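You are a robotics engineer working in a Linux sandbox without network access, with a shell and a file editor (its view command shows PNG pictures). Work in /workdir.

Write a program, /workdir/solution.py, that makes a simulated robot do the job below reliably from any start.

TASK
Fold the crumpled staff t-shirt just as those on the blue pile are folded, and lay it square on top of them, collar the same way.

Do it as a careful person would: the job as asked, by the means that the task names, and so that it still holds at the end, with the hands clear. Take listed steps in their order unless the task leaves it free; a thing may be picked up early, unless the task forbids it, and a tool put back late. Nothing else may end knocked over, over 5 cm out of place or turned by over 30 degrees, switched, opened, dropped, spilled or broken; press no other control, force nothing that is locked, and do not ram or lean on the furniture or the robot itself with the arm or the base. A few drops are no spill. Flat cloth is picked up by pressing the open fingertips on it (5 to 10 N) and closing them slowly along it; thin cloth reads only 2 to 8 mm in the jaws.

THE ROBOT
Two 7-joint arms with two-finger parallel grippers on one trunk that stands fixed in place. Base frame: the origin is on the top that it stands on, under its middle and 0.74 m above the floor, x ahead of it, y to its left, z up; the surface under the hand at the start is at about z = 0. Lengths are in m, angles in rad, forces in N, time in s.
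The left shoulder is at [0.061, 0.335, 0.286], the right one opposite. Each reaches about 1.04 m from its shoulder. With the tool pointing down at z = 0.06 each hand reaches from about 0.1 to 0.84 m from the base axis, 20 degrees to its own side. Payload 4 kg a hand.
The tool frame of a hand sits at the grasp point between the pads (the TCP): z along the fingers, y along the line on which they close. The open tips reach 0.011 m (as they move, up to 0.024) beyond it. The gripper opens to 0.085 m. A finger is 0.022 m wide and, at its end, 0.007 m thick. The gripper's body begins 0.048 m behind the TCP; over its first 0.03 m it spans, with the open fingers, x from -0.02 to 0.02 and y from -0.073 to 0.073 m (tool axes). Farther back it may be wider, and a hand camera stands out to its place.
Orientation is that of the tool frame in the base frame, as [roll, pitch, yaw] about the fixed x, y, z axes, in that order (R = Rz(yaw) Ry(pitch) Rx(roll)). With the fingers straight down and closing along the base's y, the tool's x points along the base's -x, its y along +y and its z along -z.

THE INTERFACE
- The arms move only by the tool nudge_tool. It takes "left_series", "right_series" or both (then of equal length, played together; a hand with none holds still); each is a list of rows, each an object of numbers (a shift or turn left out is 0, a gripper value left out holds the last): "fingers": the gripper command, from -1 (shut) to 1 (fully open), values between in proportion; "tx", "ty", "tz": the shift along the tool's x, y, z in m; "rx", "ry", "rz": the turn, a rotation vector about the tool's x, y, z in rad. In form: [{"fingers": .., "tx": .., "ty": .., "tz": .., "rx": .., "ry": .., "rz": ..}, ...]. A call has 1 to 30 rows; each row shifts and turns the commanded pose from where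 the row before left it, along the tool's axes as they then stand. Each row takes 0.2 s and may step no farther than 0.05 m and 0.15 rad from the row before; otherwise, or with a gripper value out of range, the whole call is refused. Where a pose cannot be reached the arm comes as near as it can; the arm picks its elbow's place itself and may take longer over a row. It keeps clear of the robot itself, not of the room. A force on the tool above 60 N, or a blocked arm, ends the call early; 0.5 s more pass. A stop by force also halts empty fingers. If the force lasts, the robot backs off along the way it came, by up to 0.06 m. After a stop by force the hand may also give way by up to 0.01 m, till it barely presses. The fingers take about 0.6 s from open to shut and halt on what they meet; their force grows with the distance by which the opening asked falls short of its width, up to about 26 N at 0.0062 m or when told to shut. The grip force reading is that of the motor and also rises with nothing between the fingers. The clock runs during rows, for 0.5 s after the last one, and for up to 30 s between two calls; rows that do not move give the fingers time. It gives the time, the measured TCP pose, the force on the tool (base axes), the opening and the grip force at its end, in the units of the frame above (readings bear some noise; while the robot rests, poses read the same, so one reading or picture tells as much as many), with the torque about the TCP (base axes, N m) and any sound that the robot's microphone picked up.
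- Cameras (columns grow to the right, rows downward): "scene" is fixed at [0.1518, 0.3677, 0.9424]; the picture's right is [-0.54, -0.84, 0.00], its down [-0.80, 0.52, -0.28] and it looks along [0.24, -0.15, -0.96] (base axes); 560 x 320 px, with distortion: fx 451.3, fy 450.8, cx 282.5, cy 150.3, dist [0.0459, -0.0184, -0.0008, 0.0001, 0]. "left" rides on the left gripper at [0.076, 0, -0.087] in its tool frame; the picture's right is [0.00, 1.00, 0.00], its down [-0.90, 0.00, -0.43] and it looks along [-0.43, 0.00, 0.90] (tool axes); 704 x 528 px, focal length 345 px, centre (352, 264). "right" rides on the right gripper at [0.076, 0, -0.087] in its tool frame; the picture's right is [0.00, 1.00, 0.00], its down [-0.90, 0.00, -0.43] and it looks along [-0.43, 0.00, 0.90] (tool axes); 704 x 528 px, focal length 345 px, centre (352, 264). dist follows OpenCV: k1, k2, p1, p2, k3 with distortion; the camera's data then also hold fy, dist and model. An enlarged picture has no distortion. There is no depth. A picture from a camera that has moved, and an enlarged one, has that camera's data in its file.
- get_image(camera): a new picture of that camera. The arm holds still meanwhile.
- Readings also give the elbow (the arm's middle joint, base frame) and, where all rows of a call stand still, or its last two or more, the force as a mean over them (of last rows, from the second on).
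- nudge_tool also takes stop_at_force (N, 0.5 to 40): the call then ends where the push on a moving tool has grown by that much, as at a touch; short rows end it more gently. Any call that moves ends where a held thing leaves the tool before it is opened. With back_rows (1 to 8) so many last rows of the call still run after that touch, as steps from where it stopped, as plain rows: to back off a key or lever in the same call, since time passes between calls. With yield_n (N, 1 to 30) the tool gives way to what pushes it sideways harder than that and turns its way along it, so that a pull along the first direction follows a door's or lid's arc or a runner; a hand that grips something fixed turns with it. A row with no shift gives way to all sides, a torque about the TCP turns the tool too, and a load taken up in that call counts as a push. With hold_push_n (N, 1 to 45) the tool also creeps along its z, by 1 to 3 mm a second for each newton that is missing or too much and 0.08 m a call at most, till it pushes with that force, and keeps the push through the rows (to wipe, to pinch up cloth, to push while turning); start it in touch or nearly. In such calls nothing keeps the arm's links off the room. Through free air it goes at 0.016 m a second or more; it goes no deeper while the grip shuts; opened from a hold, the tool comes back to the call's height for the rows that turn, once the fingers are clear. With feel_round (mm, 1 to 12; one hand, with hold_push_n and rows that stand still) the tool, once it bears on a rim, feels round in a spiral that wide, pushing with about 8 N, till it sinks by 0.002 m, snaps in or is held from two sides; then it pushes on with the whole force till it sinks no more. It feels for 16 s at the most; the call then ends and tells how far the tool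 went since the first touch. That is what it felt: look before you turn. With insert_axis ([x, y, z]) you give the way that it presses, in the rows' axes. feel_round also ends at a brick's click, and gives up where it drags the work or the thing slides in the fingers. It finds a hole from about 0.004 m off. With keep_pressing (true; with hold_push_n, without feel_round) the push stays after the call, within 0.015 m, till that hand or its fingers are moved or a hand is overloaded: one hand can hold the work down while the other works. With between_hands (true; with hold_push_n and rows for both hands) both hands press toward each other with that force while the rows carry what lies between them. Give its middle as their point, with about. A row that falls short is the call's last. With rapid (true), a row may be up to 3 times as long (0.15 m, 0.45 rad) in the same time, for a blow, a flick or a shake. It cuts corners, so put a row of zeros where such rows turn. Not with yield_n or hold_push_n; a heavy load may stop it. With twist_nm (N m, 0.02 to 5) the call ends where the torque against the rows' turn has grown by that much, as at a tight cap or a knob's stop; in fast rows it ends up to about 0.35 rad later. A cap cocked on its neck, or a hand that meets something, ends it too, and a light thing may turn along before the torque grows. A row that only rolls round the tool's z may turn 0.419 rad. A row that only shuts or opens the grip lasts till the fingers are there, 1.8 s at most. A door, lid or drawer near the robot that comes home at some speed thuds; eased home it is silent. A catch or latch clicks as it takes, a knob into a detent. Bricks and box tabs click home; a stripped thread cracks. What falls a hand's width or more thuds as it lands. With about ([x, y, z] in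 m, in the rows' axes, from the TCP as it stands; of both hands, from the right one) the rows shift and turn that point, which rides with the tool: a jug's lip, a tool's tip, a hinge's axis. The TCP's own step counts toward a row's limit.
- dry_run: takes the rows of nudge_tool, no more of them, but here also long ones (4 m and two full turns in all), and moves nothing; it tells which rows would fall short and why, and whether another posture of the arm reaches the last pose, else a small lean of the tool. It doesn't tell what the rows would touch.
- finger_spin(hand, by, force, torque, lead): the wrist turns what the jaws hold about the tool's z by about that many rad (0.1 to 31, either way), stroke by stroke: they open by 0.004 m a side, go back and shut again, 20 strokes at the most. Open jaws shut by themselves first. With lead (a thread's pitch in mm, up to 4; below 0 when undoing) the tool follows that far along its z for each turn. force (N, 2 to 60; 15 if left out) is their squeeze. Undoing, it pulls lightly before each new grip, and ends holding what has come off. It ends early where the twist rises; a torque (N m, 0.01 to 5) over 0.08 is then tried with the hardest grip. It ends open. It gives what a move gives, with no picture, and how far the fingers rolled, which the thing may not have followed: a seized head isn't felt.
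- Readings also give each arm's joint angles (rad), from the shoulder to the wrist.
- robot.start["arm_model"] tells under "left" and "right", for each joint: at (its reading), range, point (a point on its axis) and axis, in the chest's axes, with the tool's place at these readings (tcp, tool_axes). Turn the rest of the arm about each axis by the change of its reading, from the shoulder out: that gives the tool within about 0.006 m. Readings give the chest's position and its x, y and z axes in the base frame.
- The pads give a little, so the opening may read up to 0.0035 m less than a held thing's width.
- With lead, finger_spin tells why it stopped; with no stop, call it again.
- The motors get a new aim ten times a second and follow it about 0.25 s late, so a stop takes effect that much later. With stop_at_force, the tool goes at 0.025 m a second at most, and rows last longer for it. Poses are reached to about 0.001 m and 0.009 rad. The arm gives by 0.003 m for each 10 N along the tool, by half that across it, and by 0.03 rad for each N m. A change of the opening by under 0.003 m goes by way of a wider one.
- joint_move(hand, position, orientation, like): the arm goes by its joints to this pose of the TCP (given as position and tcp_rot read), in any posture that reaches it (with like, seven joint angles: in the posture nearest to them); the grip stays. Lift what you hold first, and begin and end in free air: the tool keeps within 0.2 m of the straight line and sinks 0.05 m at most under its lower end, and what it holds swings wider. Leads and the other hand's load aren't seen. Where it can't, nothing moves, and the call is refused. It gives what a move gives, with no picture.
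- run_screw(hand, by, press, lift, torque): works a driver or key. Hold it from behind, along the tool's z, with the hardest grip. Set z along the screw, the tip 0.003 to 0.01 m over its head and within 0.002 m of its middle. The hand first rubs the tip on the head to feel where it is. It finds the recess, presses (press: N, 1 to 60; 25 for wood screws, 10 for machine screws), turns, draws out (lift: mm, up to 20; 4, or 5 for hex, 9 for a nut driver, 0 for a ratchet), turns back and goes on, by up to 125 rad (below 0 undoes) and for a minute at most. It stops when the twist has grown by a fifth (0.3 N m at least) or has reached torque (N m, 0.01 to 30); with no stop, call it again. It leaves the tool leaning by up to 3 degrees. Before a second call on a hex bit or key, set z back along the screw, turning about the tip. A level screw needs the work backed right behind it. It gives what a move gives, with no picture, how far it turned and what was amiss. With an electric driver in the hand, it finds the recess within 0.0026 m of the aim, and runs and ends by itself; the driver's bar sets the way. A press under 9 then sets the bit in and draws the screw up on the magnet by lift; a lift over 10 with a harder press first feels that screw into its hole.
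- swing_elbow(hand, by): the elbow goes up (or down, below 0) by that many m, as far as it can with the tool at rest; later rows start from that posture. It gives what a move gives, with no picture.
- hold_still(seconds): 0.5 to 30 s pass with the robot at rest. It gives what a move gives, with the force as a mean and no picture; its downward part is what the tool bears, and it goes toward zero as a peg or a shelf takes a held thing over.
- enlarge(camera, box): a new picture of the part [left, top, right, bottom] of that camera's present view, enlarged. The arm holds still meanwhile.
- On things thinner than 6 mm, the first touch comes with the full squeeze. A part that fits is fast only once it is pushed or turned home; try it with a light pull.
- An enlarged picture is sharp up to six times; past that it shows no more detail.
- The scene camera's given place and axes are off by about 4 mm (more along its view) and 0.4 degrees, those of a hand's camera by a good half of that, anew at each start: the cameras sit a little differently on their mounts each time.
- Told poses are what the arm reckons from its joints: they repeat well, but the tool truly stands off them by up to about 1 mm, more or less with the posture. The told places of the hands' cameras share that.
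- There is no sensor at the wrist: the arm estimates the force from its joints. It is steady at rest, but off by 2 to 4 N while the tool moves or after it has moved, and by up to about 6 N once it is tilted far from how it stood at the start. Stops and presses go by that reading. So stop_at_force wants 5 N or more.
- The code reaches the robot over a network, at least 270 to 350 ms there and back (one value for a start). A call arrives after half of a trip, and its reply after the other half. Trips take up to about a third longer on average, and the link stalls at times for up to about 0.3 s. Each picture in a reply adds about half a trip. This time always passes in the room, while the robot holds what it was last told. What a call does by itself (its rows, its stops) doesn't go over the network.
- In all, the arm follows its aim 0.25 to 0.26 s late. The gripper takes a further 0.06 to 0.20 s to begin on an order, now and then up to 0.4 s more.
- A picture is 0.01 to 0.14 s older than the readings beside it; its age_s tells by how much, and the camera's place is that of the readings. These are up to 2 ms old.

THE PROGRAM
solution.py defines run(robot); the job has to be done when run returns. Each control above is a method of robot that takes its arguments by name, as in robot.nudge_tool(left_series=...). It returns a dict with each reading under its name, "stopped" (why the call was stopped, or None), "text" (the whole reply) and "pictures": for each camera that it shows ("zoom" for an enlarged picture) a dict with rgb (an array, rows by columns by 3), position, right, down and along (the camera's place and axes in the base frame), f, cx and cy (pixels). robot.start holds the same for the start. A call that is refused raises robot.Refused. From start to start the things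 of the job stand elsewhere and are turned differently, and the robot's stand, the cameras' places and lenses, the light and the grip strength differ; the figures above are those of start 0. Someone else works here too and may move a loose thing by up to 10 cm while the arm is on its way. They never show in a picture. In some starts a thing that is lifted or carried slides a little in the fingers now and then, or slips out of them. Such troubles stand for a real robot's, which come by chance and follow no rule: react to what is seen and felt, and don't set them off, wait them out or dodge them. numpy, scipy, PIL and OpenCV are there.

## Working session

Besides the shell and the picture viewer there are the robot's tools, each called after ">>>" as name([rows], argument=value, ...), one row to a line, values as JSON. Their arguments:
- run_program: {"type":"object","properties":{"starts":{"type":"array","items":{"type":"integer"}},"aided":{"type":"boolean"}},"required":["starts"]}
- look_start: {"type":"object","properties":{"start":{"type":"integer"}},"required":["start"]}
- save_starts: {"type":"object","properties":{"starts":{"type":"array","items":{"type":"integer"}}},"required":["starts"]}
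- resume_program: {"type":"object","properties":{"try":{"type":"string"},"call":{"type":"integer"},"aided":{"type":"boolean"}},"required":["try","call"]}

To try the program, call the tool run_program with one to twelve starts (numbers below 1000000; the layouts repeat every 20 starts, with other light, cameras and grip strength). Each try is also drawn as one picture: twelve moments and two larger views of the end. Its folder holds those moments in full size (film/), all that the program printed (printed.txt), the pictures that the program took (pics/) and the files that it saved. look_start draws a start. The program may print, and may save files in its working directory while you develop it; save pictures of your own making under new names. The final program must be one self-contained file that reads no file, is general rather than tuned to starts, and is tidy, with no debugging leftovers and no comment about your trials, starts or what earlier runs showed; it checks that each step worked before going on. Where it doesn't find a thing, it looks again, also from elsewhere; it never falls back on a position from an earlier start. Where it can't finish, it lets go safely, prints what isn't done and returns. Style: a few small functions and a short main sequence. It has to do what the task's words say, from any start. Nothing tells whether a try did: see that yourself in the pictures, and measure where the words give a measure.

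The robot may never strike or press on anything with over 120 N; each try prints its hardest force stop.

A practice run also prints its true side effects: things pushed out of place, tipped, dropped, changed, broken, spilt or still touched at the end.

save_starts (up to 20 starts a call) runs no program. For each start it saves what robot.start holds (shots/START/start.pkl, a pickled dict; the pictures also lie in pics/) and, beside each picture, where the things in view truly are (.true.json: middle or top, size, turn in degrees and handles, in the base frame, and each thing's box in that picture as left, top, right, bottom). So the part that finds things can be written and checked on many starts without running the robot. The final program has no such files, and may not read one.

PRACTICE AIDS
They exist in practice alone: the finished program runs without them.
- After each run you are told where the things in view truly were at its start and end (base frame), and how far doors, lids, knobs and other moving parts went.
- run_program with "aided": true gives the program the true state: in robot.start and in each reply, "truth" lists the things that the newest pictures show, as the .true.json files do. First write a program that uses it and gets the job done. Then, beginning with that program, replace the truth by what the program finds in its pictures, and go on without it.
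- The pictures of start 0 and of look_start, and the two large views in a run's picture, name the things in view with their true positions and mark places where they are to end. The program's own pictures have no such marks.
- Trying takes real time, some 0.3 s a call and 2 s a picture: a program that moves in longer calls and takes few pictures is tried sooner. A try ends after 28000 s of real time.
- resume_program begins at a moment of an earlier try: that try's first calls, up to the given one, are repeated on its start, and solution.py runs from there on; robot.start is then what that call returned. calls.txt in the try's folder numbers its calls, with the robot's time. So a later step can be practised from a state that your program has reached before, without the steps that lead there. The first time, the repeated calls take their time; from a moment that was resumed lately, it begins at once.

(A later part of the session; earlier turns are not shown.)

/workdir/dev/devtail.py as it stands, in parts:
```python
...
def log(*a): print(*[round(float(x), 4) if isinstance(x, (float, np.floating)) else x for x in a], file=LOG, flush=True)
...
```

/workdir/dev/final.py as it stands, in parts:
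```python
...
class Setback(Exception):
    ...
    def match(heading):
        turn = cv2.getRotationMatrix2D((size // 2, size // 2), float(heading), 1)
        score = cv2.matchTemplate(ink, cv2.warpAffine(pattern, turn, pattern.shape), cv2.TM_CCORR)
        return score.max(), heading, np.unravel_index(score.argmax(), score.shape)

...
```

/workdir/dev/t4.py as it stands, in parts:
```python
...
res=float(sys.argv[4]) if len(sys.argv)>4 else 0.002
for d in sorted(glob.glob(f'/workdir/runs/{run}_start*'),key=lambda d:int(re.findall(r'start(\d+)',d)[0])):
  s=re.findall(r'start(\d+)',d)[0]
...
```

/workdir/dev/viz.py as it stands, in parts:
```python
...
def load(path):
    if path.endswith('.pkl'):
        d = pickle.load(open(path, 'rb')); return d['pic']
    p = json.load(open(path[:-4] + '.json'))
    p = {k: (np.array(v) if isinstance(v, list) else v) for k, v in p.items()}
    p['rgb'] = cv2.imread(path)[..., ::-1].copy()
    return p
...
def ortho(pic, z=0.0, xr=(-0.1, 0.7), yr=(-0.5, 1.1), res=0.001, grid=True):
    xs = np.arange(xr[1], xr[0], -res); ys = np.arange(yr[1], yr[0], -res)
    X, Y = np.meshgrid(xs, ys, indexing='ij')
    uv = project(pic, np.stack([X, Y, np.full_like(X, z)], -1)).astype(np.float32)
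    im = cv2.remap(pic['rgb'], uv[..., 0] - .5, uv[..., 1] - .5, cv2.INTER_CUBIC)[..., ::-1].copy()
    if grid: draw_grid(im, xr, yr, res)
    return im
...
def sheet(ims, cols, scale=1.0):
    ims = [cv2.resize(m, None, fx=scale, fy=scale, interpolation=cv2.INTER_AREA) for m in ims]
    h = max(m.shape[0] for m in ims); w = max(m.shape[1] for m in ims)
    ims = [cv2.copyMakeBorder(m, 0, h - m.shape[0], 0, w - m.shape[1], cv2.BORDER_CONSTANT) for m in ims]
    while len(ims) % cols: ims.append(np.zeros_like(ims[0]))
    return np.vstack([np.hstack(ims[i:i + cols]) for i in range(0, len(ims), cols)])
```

View /workdir/dev/o1.png

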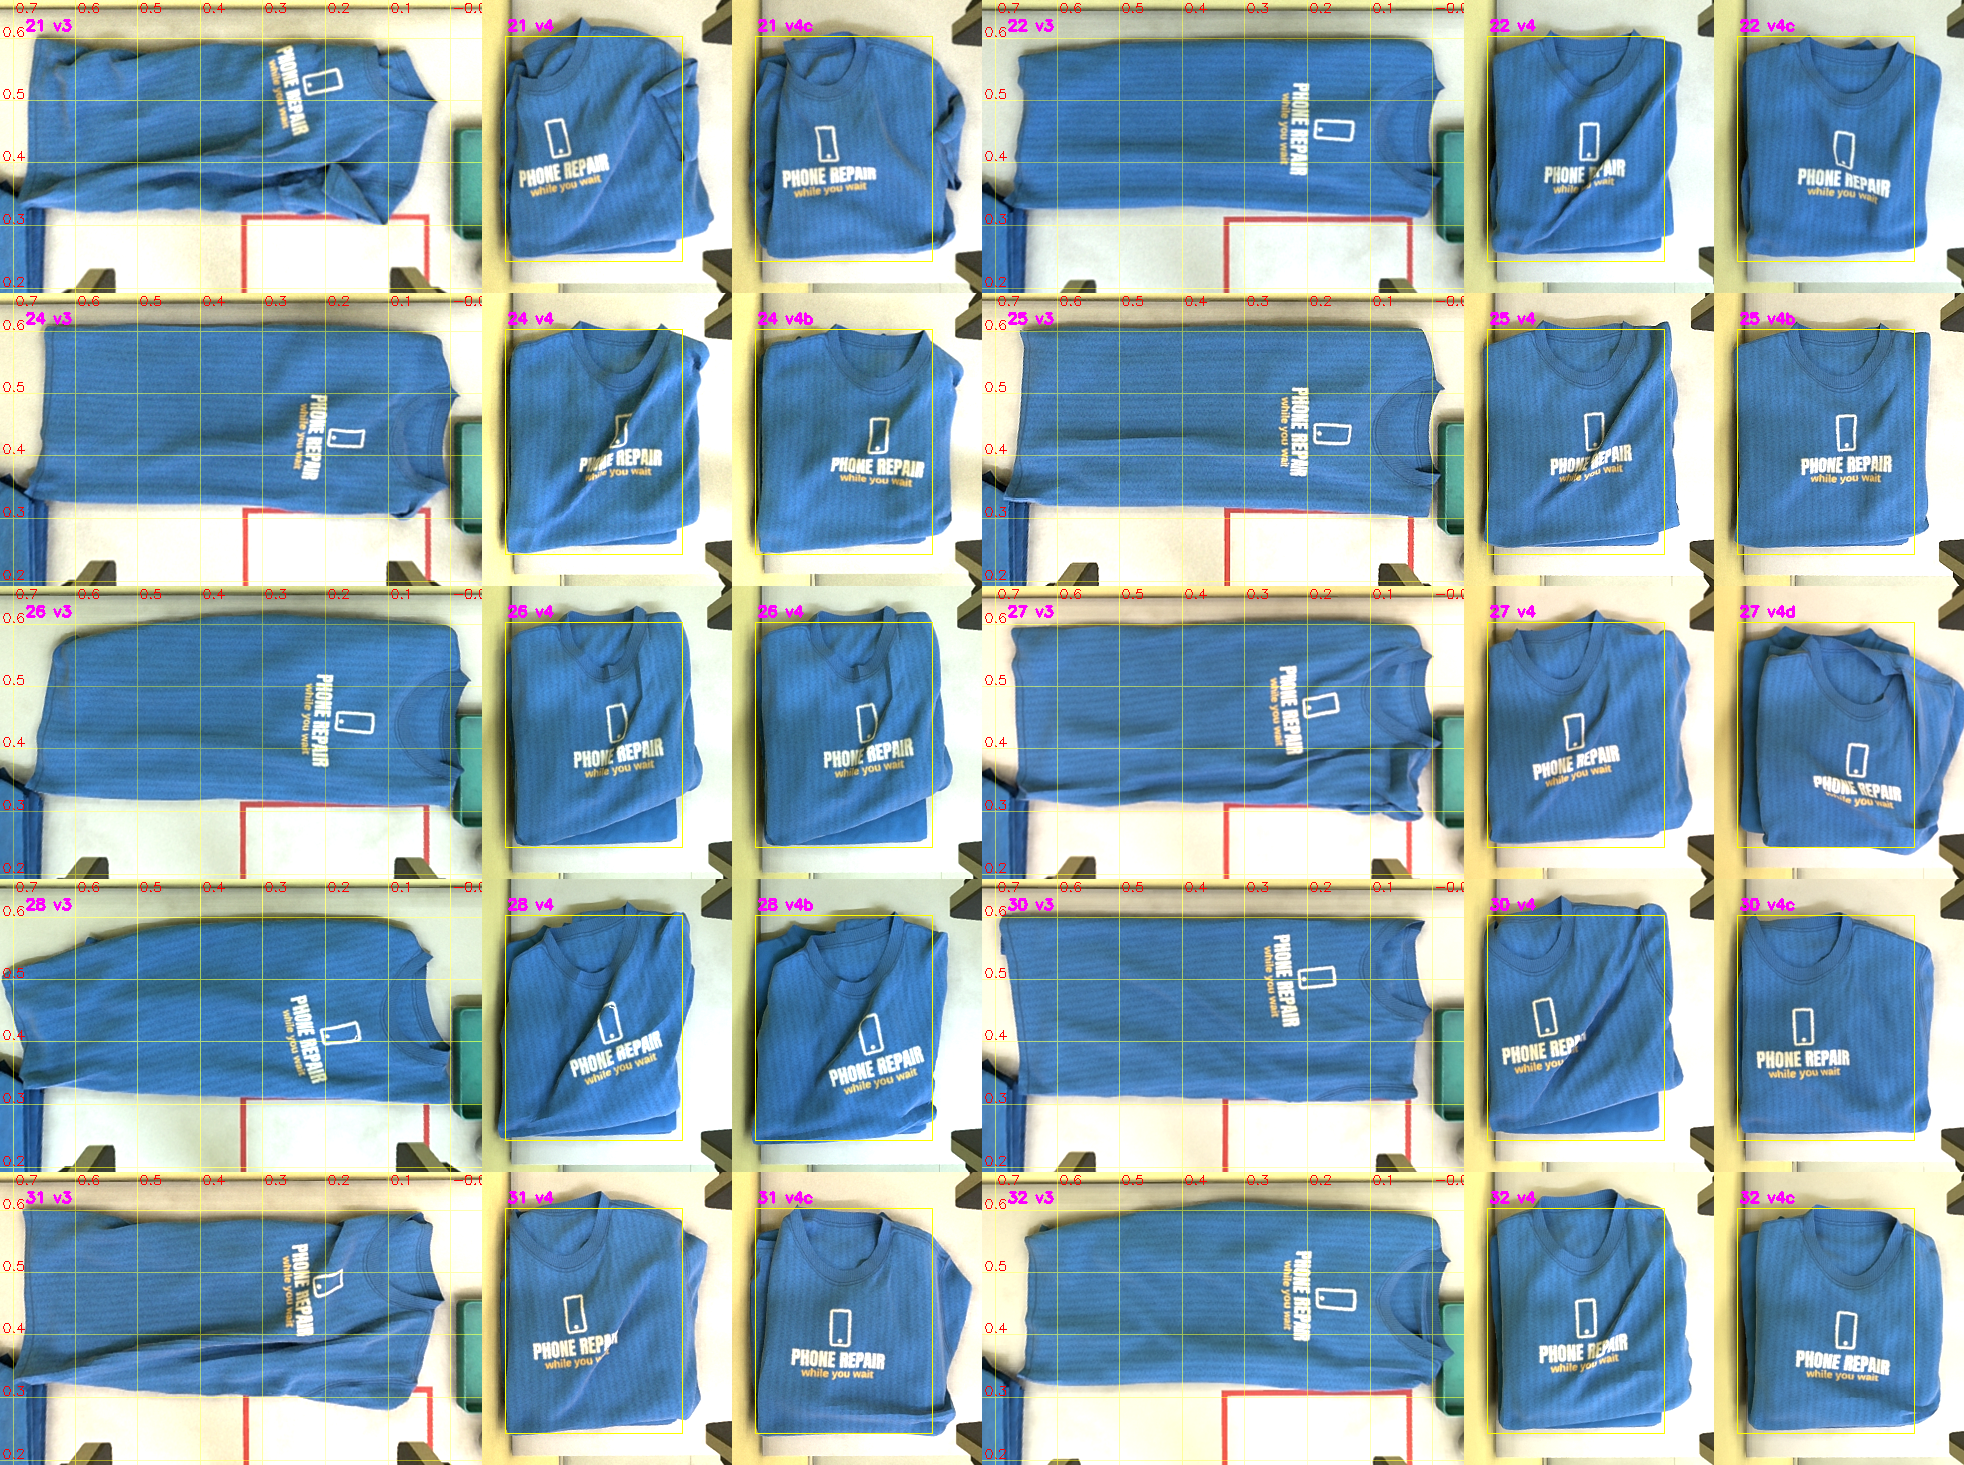

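View /workdir/dev/o.png

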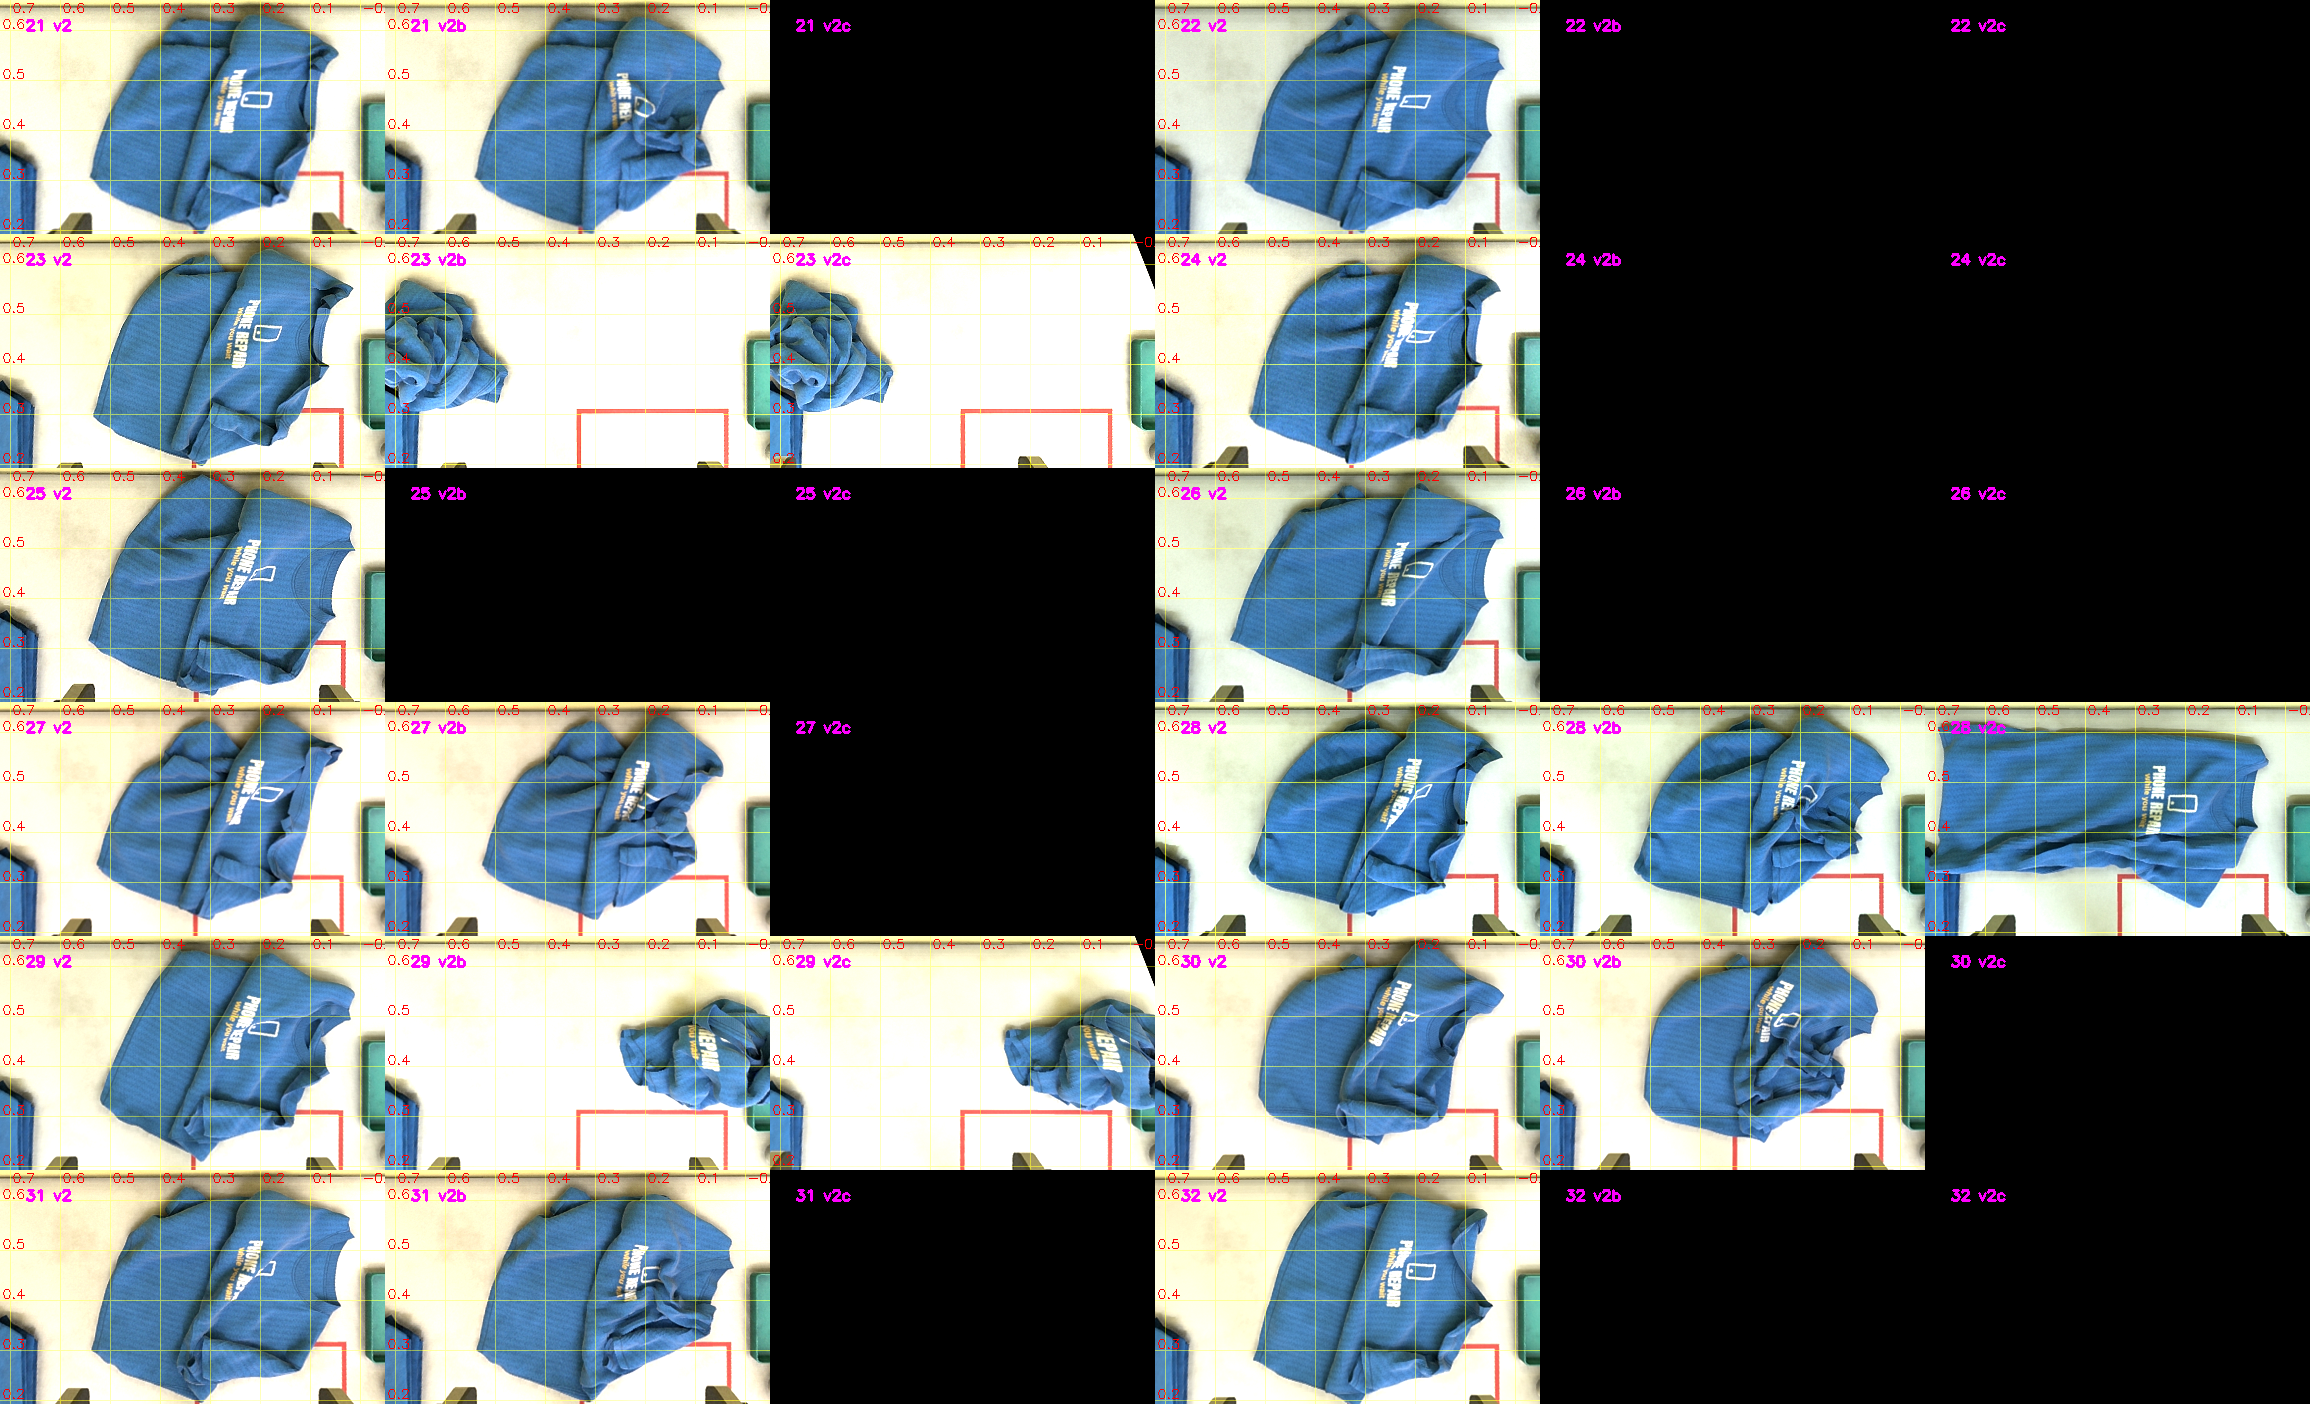

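```bash
cd /workdir/dev; for s in 26 27; do echo == $s; grep -E "square_up|SETBACK" ../runs/016_start$s/log.txt | cut -c1-170; tail -5 ../runs/016_start$s/calls.txt; done; echo; for s in 21 22 23 24 25 26 27 28 29 30 31 32; do echo == $s; grep -E "fold_sides" ../runs/016_start$s/log.txt | grep -v -E "look|repose|unroll" | sed -E 's/q \[[^]]*\]//g' | sed -n 3,5p | cut -c1-230; done
```

```text
== 26
  [look/square_up] real 3521 t 182.4 | l [0.1901, 0.7423, 0.3908] F [-1.4, 2.1, 0.1] o 0.0848 q [-1.0, 0.1, 0.3, 1.5, 0.0, 1.3, -0.3] 
  [pinch/square_up] real 3528 t 185.9 | l [0.1066, 0.6518, 0.1702] F [-1.5, 2.6, 1.2] o 0.0424 q [-0.9, 0.2, 0.3, 2.2, 0.3, 0.7, -0.6] 
  [pinch/square_up] real 3576 t 188.1 | l [0.1062, 0.6512, 0.071] F [-4.3, -0.9, 6.0] o 0.0424 q [-1.0, 0.4, 0.3, 2.4, 0.4, 0.2, -0.7] 
SETBACK square up: the controller broke the call off; the robot may have moved
53 182.4 s nudge_tool
54 182.8 s get_image
55 185.9 s nudge_tool
56 186.2 s get_image
57 188.1 s nudge_tool
== 27
  [look/square_up] real 3984 t 197.5 | l [0.195, 0.7403, 0.3897] F [0.8, 0.9, -0.3] o 0.0853 q [-0.8, 0.1, 0.4, 1.5, 0.0, 1.3, -0.3] 
  [pinch/square_up] real 3992 t 201.0 | l [0.0584, 0.6361, 0.1648] F [1.2, 0.9, -0.3] o 0.0428 q [-0.9, 0.1, 0.5, 2.3, 0.3, 0.6, -0.4] 
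  [pinch/square_up] real 4018 t 203.0 | l [0.0593, 0.6362, 0.0648] F [1.0, 1.4, 0.7] o 0.0428 q [-1.0, 0.5, 0.5, 2.5, 0.2, 0.1, -0.3] 
SETBACK square up: the controller broke the call off; the robot may have moved
  [look/square_up] real 4650 t 219.4 | l [0.1949, 0.7417, 0.3898] F [1.4, 2.1, 0.0] o 0.085 q [-0.8, 0.1, 0.5, 1.5, -0.0, 1.4, -0.3] 
  [pinch/square_up] real 4658 t 222.9 | l [0.0543, 0.6587, 0.1623] F [0.4, 1.1, -1.2] o 0.0428 q [-0.9, 0.2, 0.6, 2.3, 0.2, 0.6, -0.2] 
  [pinch/square_up] real 4696 t 224.9 | l [0.0557, 0.6607, 0.0686] F [4.0, 0.4, 8.7] o 0.0439 q [-1.1, 0.5, 0.4, 2.4, 0.0, 0.2, -0.2] 
  [pinch/square_up] real 4847 t 228.5 | l [0.0543, 0.6606, 0.0685] F [1.5, 0.2, 6.3] o 0.0032 q [-1.0, 0.5, 0.5, 2.4, 0.0, 0.2, -0.2] 
  [square_up/<module>] real 4905 t 230.1 | l [0.0438, 0.6568, 0.0785] F [1.6, 1.7, 1.3] o 0.0032 q [-1.1, 0.4, 0.5, 2.4, 0.1, 0.2, -0.1] 
  [square_up/<module>] real 4943 t 231.5 | l [0.0438, 0.6558, 0.118] F [1.8, 2.0, -2.4] o 0.0252 q [-1.0, 0.3, 0.6, 2.4, 0.1, 0.4, -0.2] 
  [look/square_up] real 4947 t 234.2 | l [0.1958, 0.7397, 0.3903] F [1.4, 1.1, 0.5] o 0.085 q [-0.7, 0.1, 0.6, 1.5, 0.0, 1.3, -0.3] 
  [pinch/square_up] real 4955 t 237.6 | l [0.0781, 0.6458, 0.1632] F [-0.7, 0.7, 0.9] o 0.0421 q [-0.8, 0.2, 0.6, 2.3, 0.2, 0.6, -0.4] 
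  [pinch/square_up] real 4972 t 239.7 | l [0.0777, 0.6475, 0.0651] F [0.2, -1.0, 2.4] o 0.0425 q [-0.9, 0.5, 0.5, 2.4, 0.1, 0.2, -0.3] 
  [pinch/square_up] real 5235 t 247.0 | l [0.0741, 0.6462, 0.0463] F [1.7, -7.8, 4.0] o 0.0025 q [-1.0, 0.5, 0.4, 2.4, 0.1, 0.1, -0.3] 
  [square_up/<module>] real 5288 t 249.0 | l [0.042, 0.6464, 0.0582] F [2.1, 0.5, -0.5] o 0.0022 q [-1.1, 0.5, 0.4, 2.5, 0.1, 0.1, -0.2] 
  [square_up/<module>] real 5321 t 250.8 | l [0.0419, 0.6464, 0.098] F [1.6, 0.9, 0.0] o 0.0252 q [-1.0, 0.3, 0.5, 2.4, 0.1, 0.3, -0.2] 
  [look/square_up] real 5327 t 253.5 | l [0.195, 0.7405, 0.3896] F [0.5, 0.4, -0.8] o 0.0853 q [-0.8, 0.1, 0.5, 1.5, -0.0, 1.3, -0.3] 
81 247.0 s nudge_tool
82 249.0 s nudge_tool
83 250.8 s nudge_tool
84 253.5 s nudge_tool
85 253.8 s get_image

== 21
  [pinch/fold_sides] real 2251 t 137.2 | l [0.392, 0.4928, 0.0267] F [1.8, -2.0, 6.3] o 0.0057  | r [0.3212, 0.1256, 0.0298] F [0.9, 1.7, 6.7] o 0.003  
  [fold_sides/<module>] real 2365 t 141.0 | l [0.4225, 0.6448, 0.5671] F [1.4, -5.5, -3.3] o 0.003  | r [0.4197, 0.025, 0.5666] F [-0.8, 8.2, -1.8] o 0.0027  
  [fold_sides/<module>] real 2514 t 146.7 | l [0.3369, 0.6514, 0.0643] F [1.8, -9.3, -1.9] o 0.003  | r [0.324, 0.0266, 0.0481] F [-0.8, 8.6, -0.7] o 0.0027  
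== 22
  [pinch/fold_sides] real 2159 t 115.5 | l [0.3819, 0.4919, 0.0268] F [-2.7, 1.0, 6.8] o 0.0052  | r [0.3301, 0.1066, 0.0267] F [-2.0, 0.9, 6.8] o 0.0076  
  [fold_sides/<module>] real 2292 t 119.4 | l [0.4201, 0.651, 0.5672] F [-1.8, -1.8, -1.0] o 0.0036  | r [0.4181, 0.0226, 0.5658] F [-0.7, 1.0, 0.2] o 0.0032  
  [fold_sides/<module>] real 2442 t 125.0 | l [0.3333, 0.6508, 0.064] F [-0.5, -1.0, 0.3] o 0.0036  | r [0.32, 0.021, 0.045] F [1.6, 2.0, -0.2] o 0.0032  
== 23
  [pinch/fold_sides] real 1968 t 112.7 | l [0.3799, 0.4861, 0.0267] F [-1.2, -0.7, 6.5] o 0.0072  | r [0.3399, 0.1258, 0.0285] F [0.6, -0.7, 6.8] o 0.0072  
  [fold_sides/<module>] real 2147 t 116.7 | l [0.4204, 0.6471, 0.5656] F [1.1, 0.5, 0.0] o 0.0036  | r [0.421, 0.0197, 0.5639] F [0.2, -0.9, -1.1] o 0.0  stopped in row 15 (right hand): the held thing left the tool; the commanded 
== 24
  [pinch/fold_sides] real 1697 t 113.2 | l [0.3794, 0.4867, 0.027] F [-1.5, 0.6, 6.9] o 0.0049  | r [0.3397, 0.1277, 0.0275] F [-0.1, -1.9, 8.0] o 0.0049  
  [fold_sides/<module>] real 1851 t 117.1 | l [0.4225, 0.6457, 0.5679] F [0.9, -5.1, -0.7] o 0.0024  | r [0.4198, 0.0243, 0.5683] F [-0.1, 5.7, -0.8] o 0.0043  
  [fold_sides/<module>] real 2029 t 122.7 | l [0.3365, 0.6493, 0.0635] F [0.4, -6.7, -1.6] o 0.0024  | r [0.3222, 0.0259, 0.047] F [0.6, 5.6, -0.3] o 0.0043  
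== 25
  [pinch/fold_sides] real 2043 t 121.6 | l [0.3986, 0.4936, 0.0271] F [1.8, 0.0, 6.9] o 0.004  | r [0.3105, 0.1135, 0.0259] F [0.2, 1.6, 7.0] o 0.004  
  [fold_sides/<module>] real 2183 t 125.5 | l [0.419, 0.6498, 0.5654] F [-1.5, -0.4, -1.2] o 0.004  | r [0.4183, 0.0222, 0.5663] F [4.0, 2.5, 0.0] o 0.004  
  [fold_sides/<module>] real 2337 t 131.1 | l [0.3349, 0.6504, 0.0642] F [-0.8, -1.3, -0.1] o 0.004  | r [0.3196, 0.0196, 0.0456] F [0.4, 3.9, 1.8] o 0.004  
== 26
  [pinch/fold_sides] real 1733 t 109.7 | l [0.3982, 0.517, 0.0268] F [-0.4, 1.3, 7.3] o 0.0047  | r [0.335, 0.1134, 0.0272] F [0.3, 1.3, 6.9] o 0.0057  
  [fold_sides/<module>] real 1895 t 114.3 | l [0.4191, 0.65, 0.5682] F [0.2, -1.5, 0.7] o 0.0044  | r [0.4203, 0.0194, 0.5631] F [-3.0, 1.4, -3.3] o 0.0036  
  [fold_sides/<module>] real 2069 t 120.0 | l [0.3329, 0.6499, 0.0646] F [1.1, -1.1, -1.2] o 0.0044  | r [0.3182, 0.0187, 0.0463] F [1.2, 0.9, -1.6] o 0.0036  
== 27
  [pinch/fold_sides] real 2308 t 132.0 | l [0.4175, 0.4771, 0.0266] F [1.4, 2.2, 7.5] o 0.0036  | r [0.3731, 0.1195, 0.0301] F [0.1, 0.9, 7.0] o 0.0079  
  [fold_sides/<module>] real 2443 t 136.3 | l [0.4168, 0.6469, 0.5685] F [3.2, -2.1, -2.3] o 0.0032  | r [0.4182, 0.0216, 0.5673] F [-0.3, 4.5, -0.5] o 0.0043  
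  [fold_sides/<module>] real 2603 t 141.9 | l [0.333, 0.6478, 0.063] F [1.1, -4.0, -2.2] o 0.0032  | r [0.3226, 0.0237, 0.0467] F [0.5, 5.7, 0.7] o 0.0043  
== 28
  [pinch/fold_sides] real 2231 t 138.1 | l [0.4096, 0.4788, 0.0269] F [0.7, -0.2, 9.0] o 0.006  | r [0.3535, 0.1539, 0.0345] F [3.1, -1.4, 6.8] o 0.0044  
  [fold_sides/<module>] real 2361 t 142.1 | l [0.4189, 0.6474, 0.5666] F [-0.7, -4.6, -1.8] o 0.0048  | r [0.4182, 0.0228, 0.5681] F [-0.4, 4.1, 1.4] o 0.0036  
  [fold_sides/<module>] real 2552 t 148.1 | l [0.3336, 0.6559, 0.0668] F [0.2, -2.5, 2.3] o 0.0044  | r [0.3223, 0.0203, 0.0464] F [0.1, -2.4, 1.6] o 0.0  stopped in row 24 (right hand): the held thing left the tool; the commanded
== 29
  [pinch/fold_sides] real 2005 t 111.0 | l [0.4086, 0.4671, 0.027] F [0.4, -0.1, 7.0] o 0.004  | r [0.3451, 0.1361, 0.0287] F [-1.7, 1.6, 7.1] o 0.0064  
  [fold_sides/<module>] real 2164 t 114.9 | l [0.4221, 0.6449, 0.5684] F [1.8, -4.8, 0.4] o 0.0036  | r [0.4214, 0.0212, 0.5662] F [-0.2, 8.3, -2.0] o 0.006  
  [fold_sides/<module>] real 2231 t 116.6 | l [0.4025, 0.6543, 0.5015] F [4.3, 0.6, -2.0] o 0.0  | r [0.4103, 0.0177, 0.5195] F [2.5, 3.1, -6.2] o 0.006  stopped in row 5 (left hand): the held thing left the tool; the commanded po
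== 30
  [pinch/fold_sides] real 2177 t 137.7 | l [0.4249, 0.4786, 0.0254] F [1.3, -1.6, 6.8] o 0.0048  | r [0.3676, 0.1337, 0.0279] F [-0.2, 1.3, 7.2] o 0.006  
  [fold_sides/<module>] real 2298 t 141.6 | l [0.4218, 0.6509, 0.5672] F [-2.1, -2.6, -1.3] o 0.0028  | r [0.4205, 0.0221, 0.5667] F [-1.7, 3.2, 1.5] o 0.0052  
  [fold_sides/<module>] real 2443 t 147.2 | l [0.3329, 0.6501, 0.0642] F [1.4, -2.4, 1.0] o 0.0028  | r [0.3207, 0.0201, 0.0454] F [-1.2, 5.2, 2.2] o 0.0032  
== 31
  [pinch/fold_sides] real 2137 t 140.1 | l [0.3882, 0.4928, 0.0267] F [0.9, -1.5, 7.3] o 0.0049  | r [0.3242, 0.1155, 0.0266] F [-1.1, -1.0, 7.1] o 0.0038  
  [fold_sides/<module>] real 2259 t 143.9 | l [0.4206, 0.6479, 0.5672] F [0.3, -7.2, -1.0] o 0.0032  | r [0.4202, 0.0227, 0.5678] F [-0.7, 5.9, -1.8] o 0.0038  
  [fold_sides/<module>] real 2428 t 149.6 | l [0.335, 0.6516, 0.0638] F [1.2, -8.9, 0.2] o 0.0032  | r [0.3212, 0.0265, 0.0474] F [-0.1, 9.3, 2.0] o 0.0038  
== 32
  [pinch/fold_sides] real 1910 t 115.0 | l [0.3658, 0.4764, 0.0267] F [0.1, -2.4, 7.5] o 0.0056  | r [0.3375, 0.1142, 0.0279] F [0.8, 1.1, 6.8] o 0.0072  
  [fold_sides/<module>] real 2080 t 119.0 | l [0.4179, 0.6474, 0.568] F [-3.8, -5.7, 1.5] o 0.0048  | r [0.4218, 0.0194, 0.5654] F [0.0, 0.8, -0.5] o 0.0056  
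  [fold_sides/<module>] real 2260 t 125.4 | l [0.3451, 0.6519, 0.0652] F [-2.4, -5.1, 2.4] o 0.0048  | r [0.3203, 0.0227, 0.0456] F [0.7, -0.6, -0.6] o 0.0052  
```

```bash
cd /workdir/dev; python3 - <<'E'
import re,glob,numpy as np
for d in sorted(glob.glob('/workdir/runs/016_start*')):
    L=open(d+'/log.txt').read().split('\n'); out=[]
    for l in L:
        if re.match(r'  \[(pinch/)?turn_over',l):
            m=re.findall(r'\| \w (\[.*?\]) F (\[.*?\]) o (\S+)',l)
            if len(m)<2: continue
            (pl,fl,ol),(pr,fr,orr)=[(np.array(eval(a)),np.array(eval(b)),float(c)) for a,b,c in m]
            u=(pl-pr)/np.linalg.norm(pl-pr)
            if ol<0.015: out.append(f'D {np.linalg.norm(pl-pr):.3f} T {-fl@u:5.1f} {fr@u:5.1f} o {ol*1e3:.1f} {orr*1e3:.1f}')
    print(d[-2:],' | '.join(out),L[0])
E
cat > t2.py <<'E'
from viz import *
import re,sys,glob
run=sys.argv[1]; ims=[]
for d in sorted(glob.glob(f'/workdir/runs/{run}_start*'),key=lambda d:int(re.findall(r'start(\d+)',d)[0])):
    s=re.findall(r'start(\d+)',d)[0]; L=open(f'{d}/log.txt').read(); r=0.0009
    if not glob.glob(f'{d}/p_v2_left.pkl'): continue
    g=lambda im:np.clip(im*(170/np.median(im[...,0][im[...,0]>im[...,2]*1.5])),0,255).astype(np.uint8)
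    l=[l for l in L.split('\n') if l.startswith('  [pinch/turn_over')][1]; v=[np.array(eval(a))[:2] for a in re.findall(r'\| \w (\[.*?\])',l)]
    im=g(ortho(load(f'{d}/p_v1_left.pkl'),z=0.012,xr=(0.46,0.64),yr=(-0.02,0.42),res=r,grid=False))
    for c in v: cv2.circle(im,(int((.42-c[1])/r),int((.64-c[0])/r)),4,(0,255,255),-1)
    cv2.putText(im,s+L.split('\n')[0].replace("'",'')[:40],(5,20),0,.55,(255,0,255),2)
    im2=g(ortho(load(f'{d}/p_v2_left.pkl'),z=0.012,xr=(0.18,0.62),yr=(-0.02,0.2),res=r,grid=False))
    m=re.search(r's3 \[(.*?)\] \[(.*?)\]',L)
    if m:
        for c in m.groups(): c=list(map(float,c.split())); cv2.circle(im2,(int((.2-c[1])/r),int((.62-c[0])/r)),3,(0,255,255),-1)
    im2=np.rot90(im2)[:,::-1]
    w=min(im.shape[1],im2.shape[1]); ims.append(np.vstack([im[:,:w],im2[:,:w]]))
cv2.imwrite('o1.png',sheet(ims,4,1))
E
python3 t2.py 016
```

```text
21 D 0.326 T   2.6   1.4 o 4.2 4.9 | D 0.309 T   1.3   2.2 o 3.4 4.6 | D 0.316 T   2.5   1.8 o 3.4 4.6 {}
22 D 0.327 T   2.1   3.4 o 6.5 5.2 | D 0.317 T  -0.0   0.6 o 4.0 4.3 | D 0.318 T  -2.0  -0.7 o 4.0 4.3 {'bow': 0.055}
23 D 0.330 T   1.9   1.3 o 3.6 7.2 | D 0.315 T   2.6   1.5 o 3.6 4.3 | D 0.323 T   2.1   2.0 o 3.6 4.3 {'zd': 0.07}
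24 D 0.325 T   2.2   2.4 o 4.1 6.5 | D 0.313 T   1.9   2.8 o 3.5 3.2 | D 0.309 T   0.1   2.1 o 3.5 3.2 {'bow': 0.055, 'zd': 0.07}
25 D 0.326 T  -0.4   4.1 o 4.7 4.7 | D 0.325 T   1.5  -2.8 o 4.5 2.7 | D 0.324 T   1.4  -1.4 o 4.5 2.5 {'slack': 0.005}
26 D 0.327 T  -0.3   3.5 o 5.2 4.7 | D 0.320 T   0.8   3.7 o 4.7 4.4 | D 0.325 T  -1.3   4.9 o 4.4 4.4 {'slack': 0.005, 'bow': 0.055, 'zd': 0.05}
27 D 0.315 T   1.4   3.0 o 5.8 6.1 | D 0.280 T   2.0   0.4 o 3.2 4.0 | D 0.274 T   1.0  -0.6 o 3.2 4.0 {'slack': 0.04, 'ur': 0.04}
28 D 0.327 T   1.6   1.8 o 4.8 4.0 | D 0.287 T   1.7  -1.9 o 4.4 3.6 | D 0.291 T   1.1  -0.7 o 4.4 3.6 {'slack': 0.04, 'bow': 0.03}
29 D 0.328 T   1.1   2.4 o 5.6 6.0 | D 0.289 T   1.5   3.9 o 5.2 3.6 | D 0.288 T   0.4   2.3 o 5.2 3.6 {'slack': 0.04, 'bow': 0.05, 'a': 50}
30 D 0.322 T  -0.4   2.0 o 5.2 6.4 | D 0.286 T   1.2   6.8 o 2.0 5.6 | D 0.286 T  -0.0   1.9 o 2.0 5.6 {'slack': 0.04, 'a': 34, 'bow': 0.055}
31 D 0.327 T   0.9   2.2 o 6.6 2.8 | D 0.313 T   2.1   0.9 o 3.5 2.8 | D 0.313 T   1.7   1.9 o 3.5 2.8 {'unroll': 1}
32 D 0.322 T   4.6   1.8 o 6.4 7.5 | D 0.309 T   2.8   0.1 o 4.0 6.0 | D 0.311 T  -0.5   0.7 o 4.0 4.0 {'bias': 0.022, 'bow': 0.048}
```

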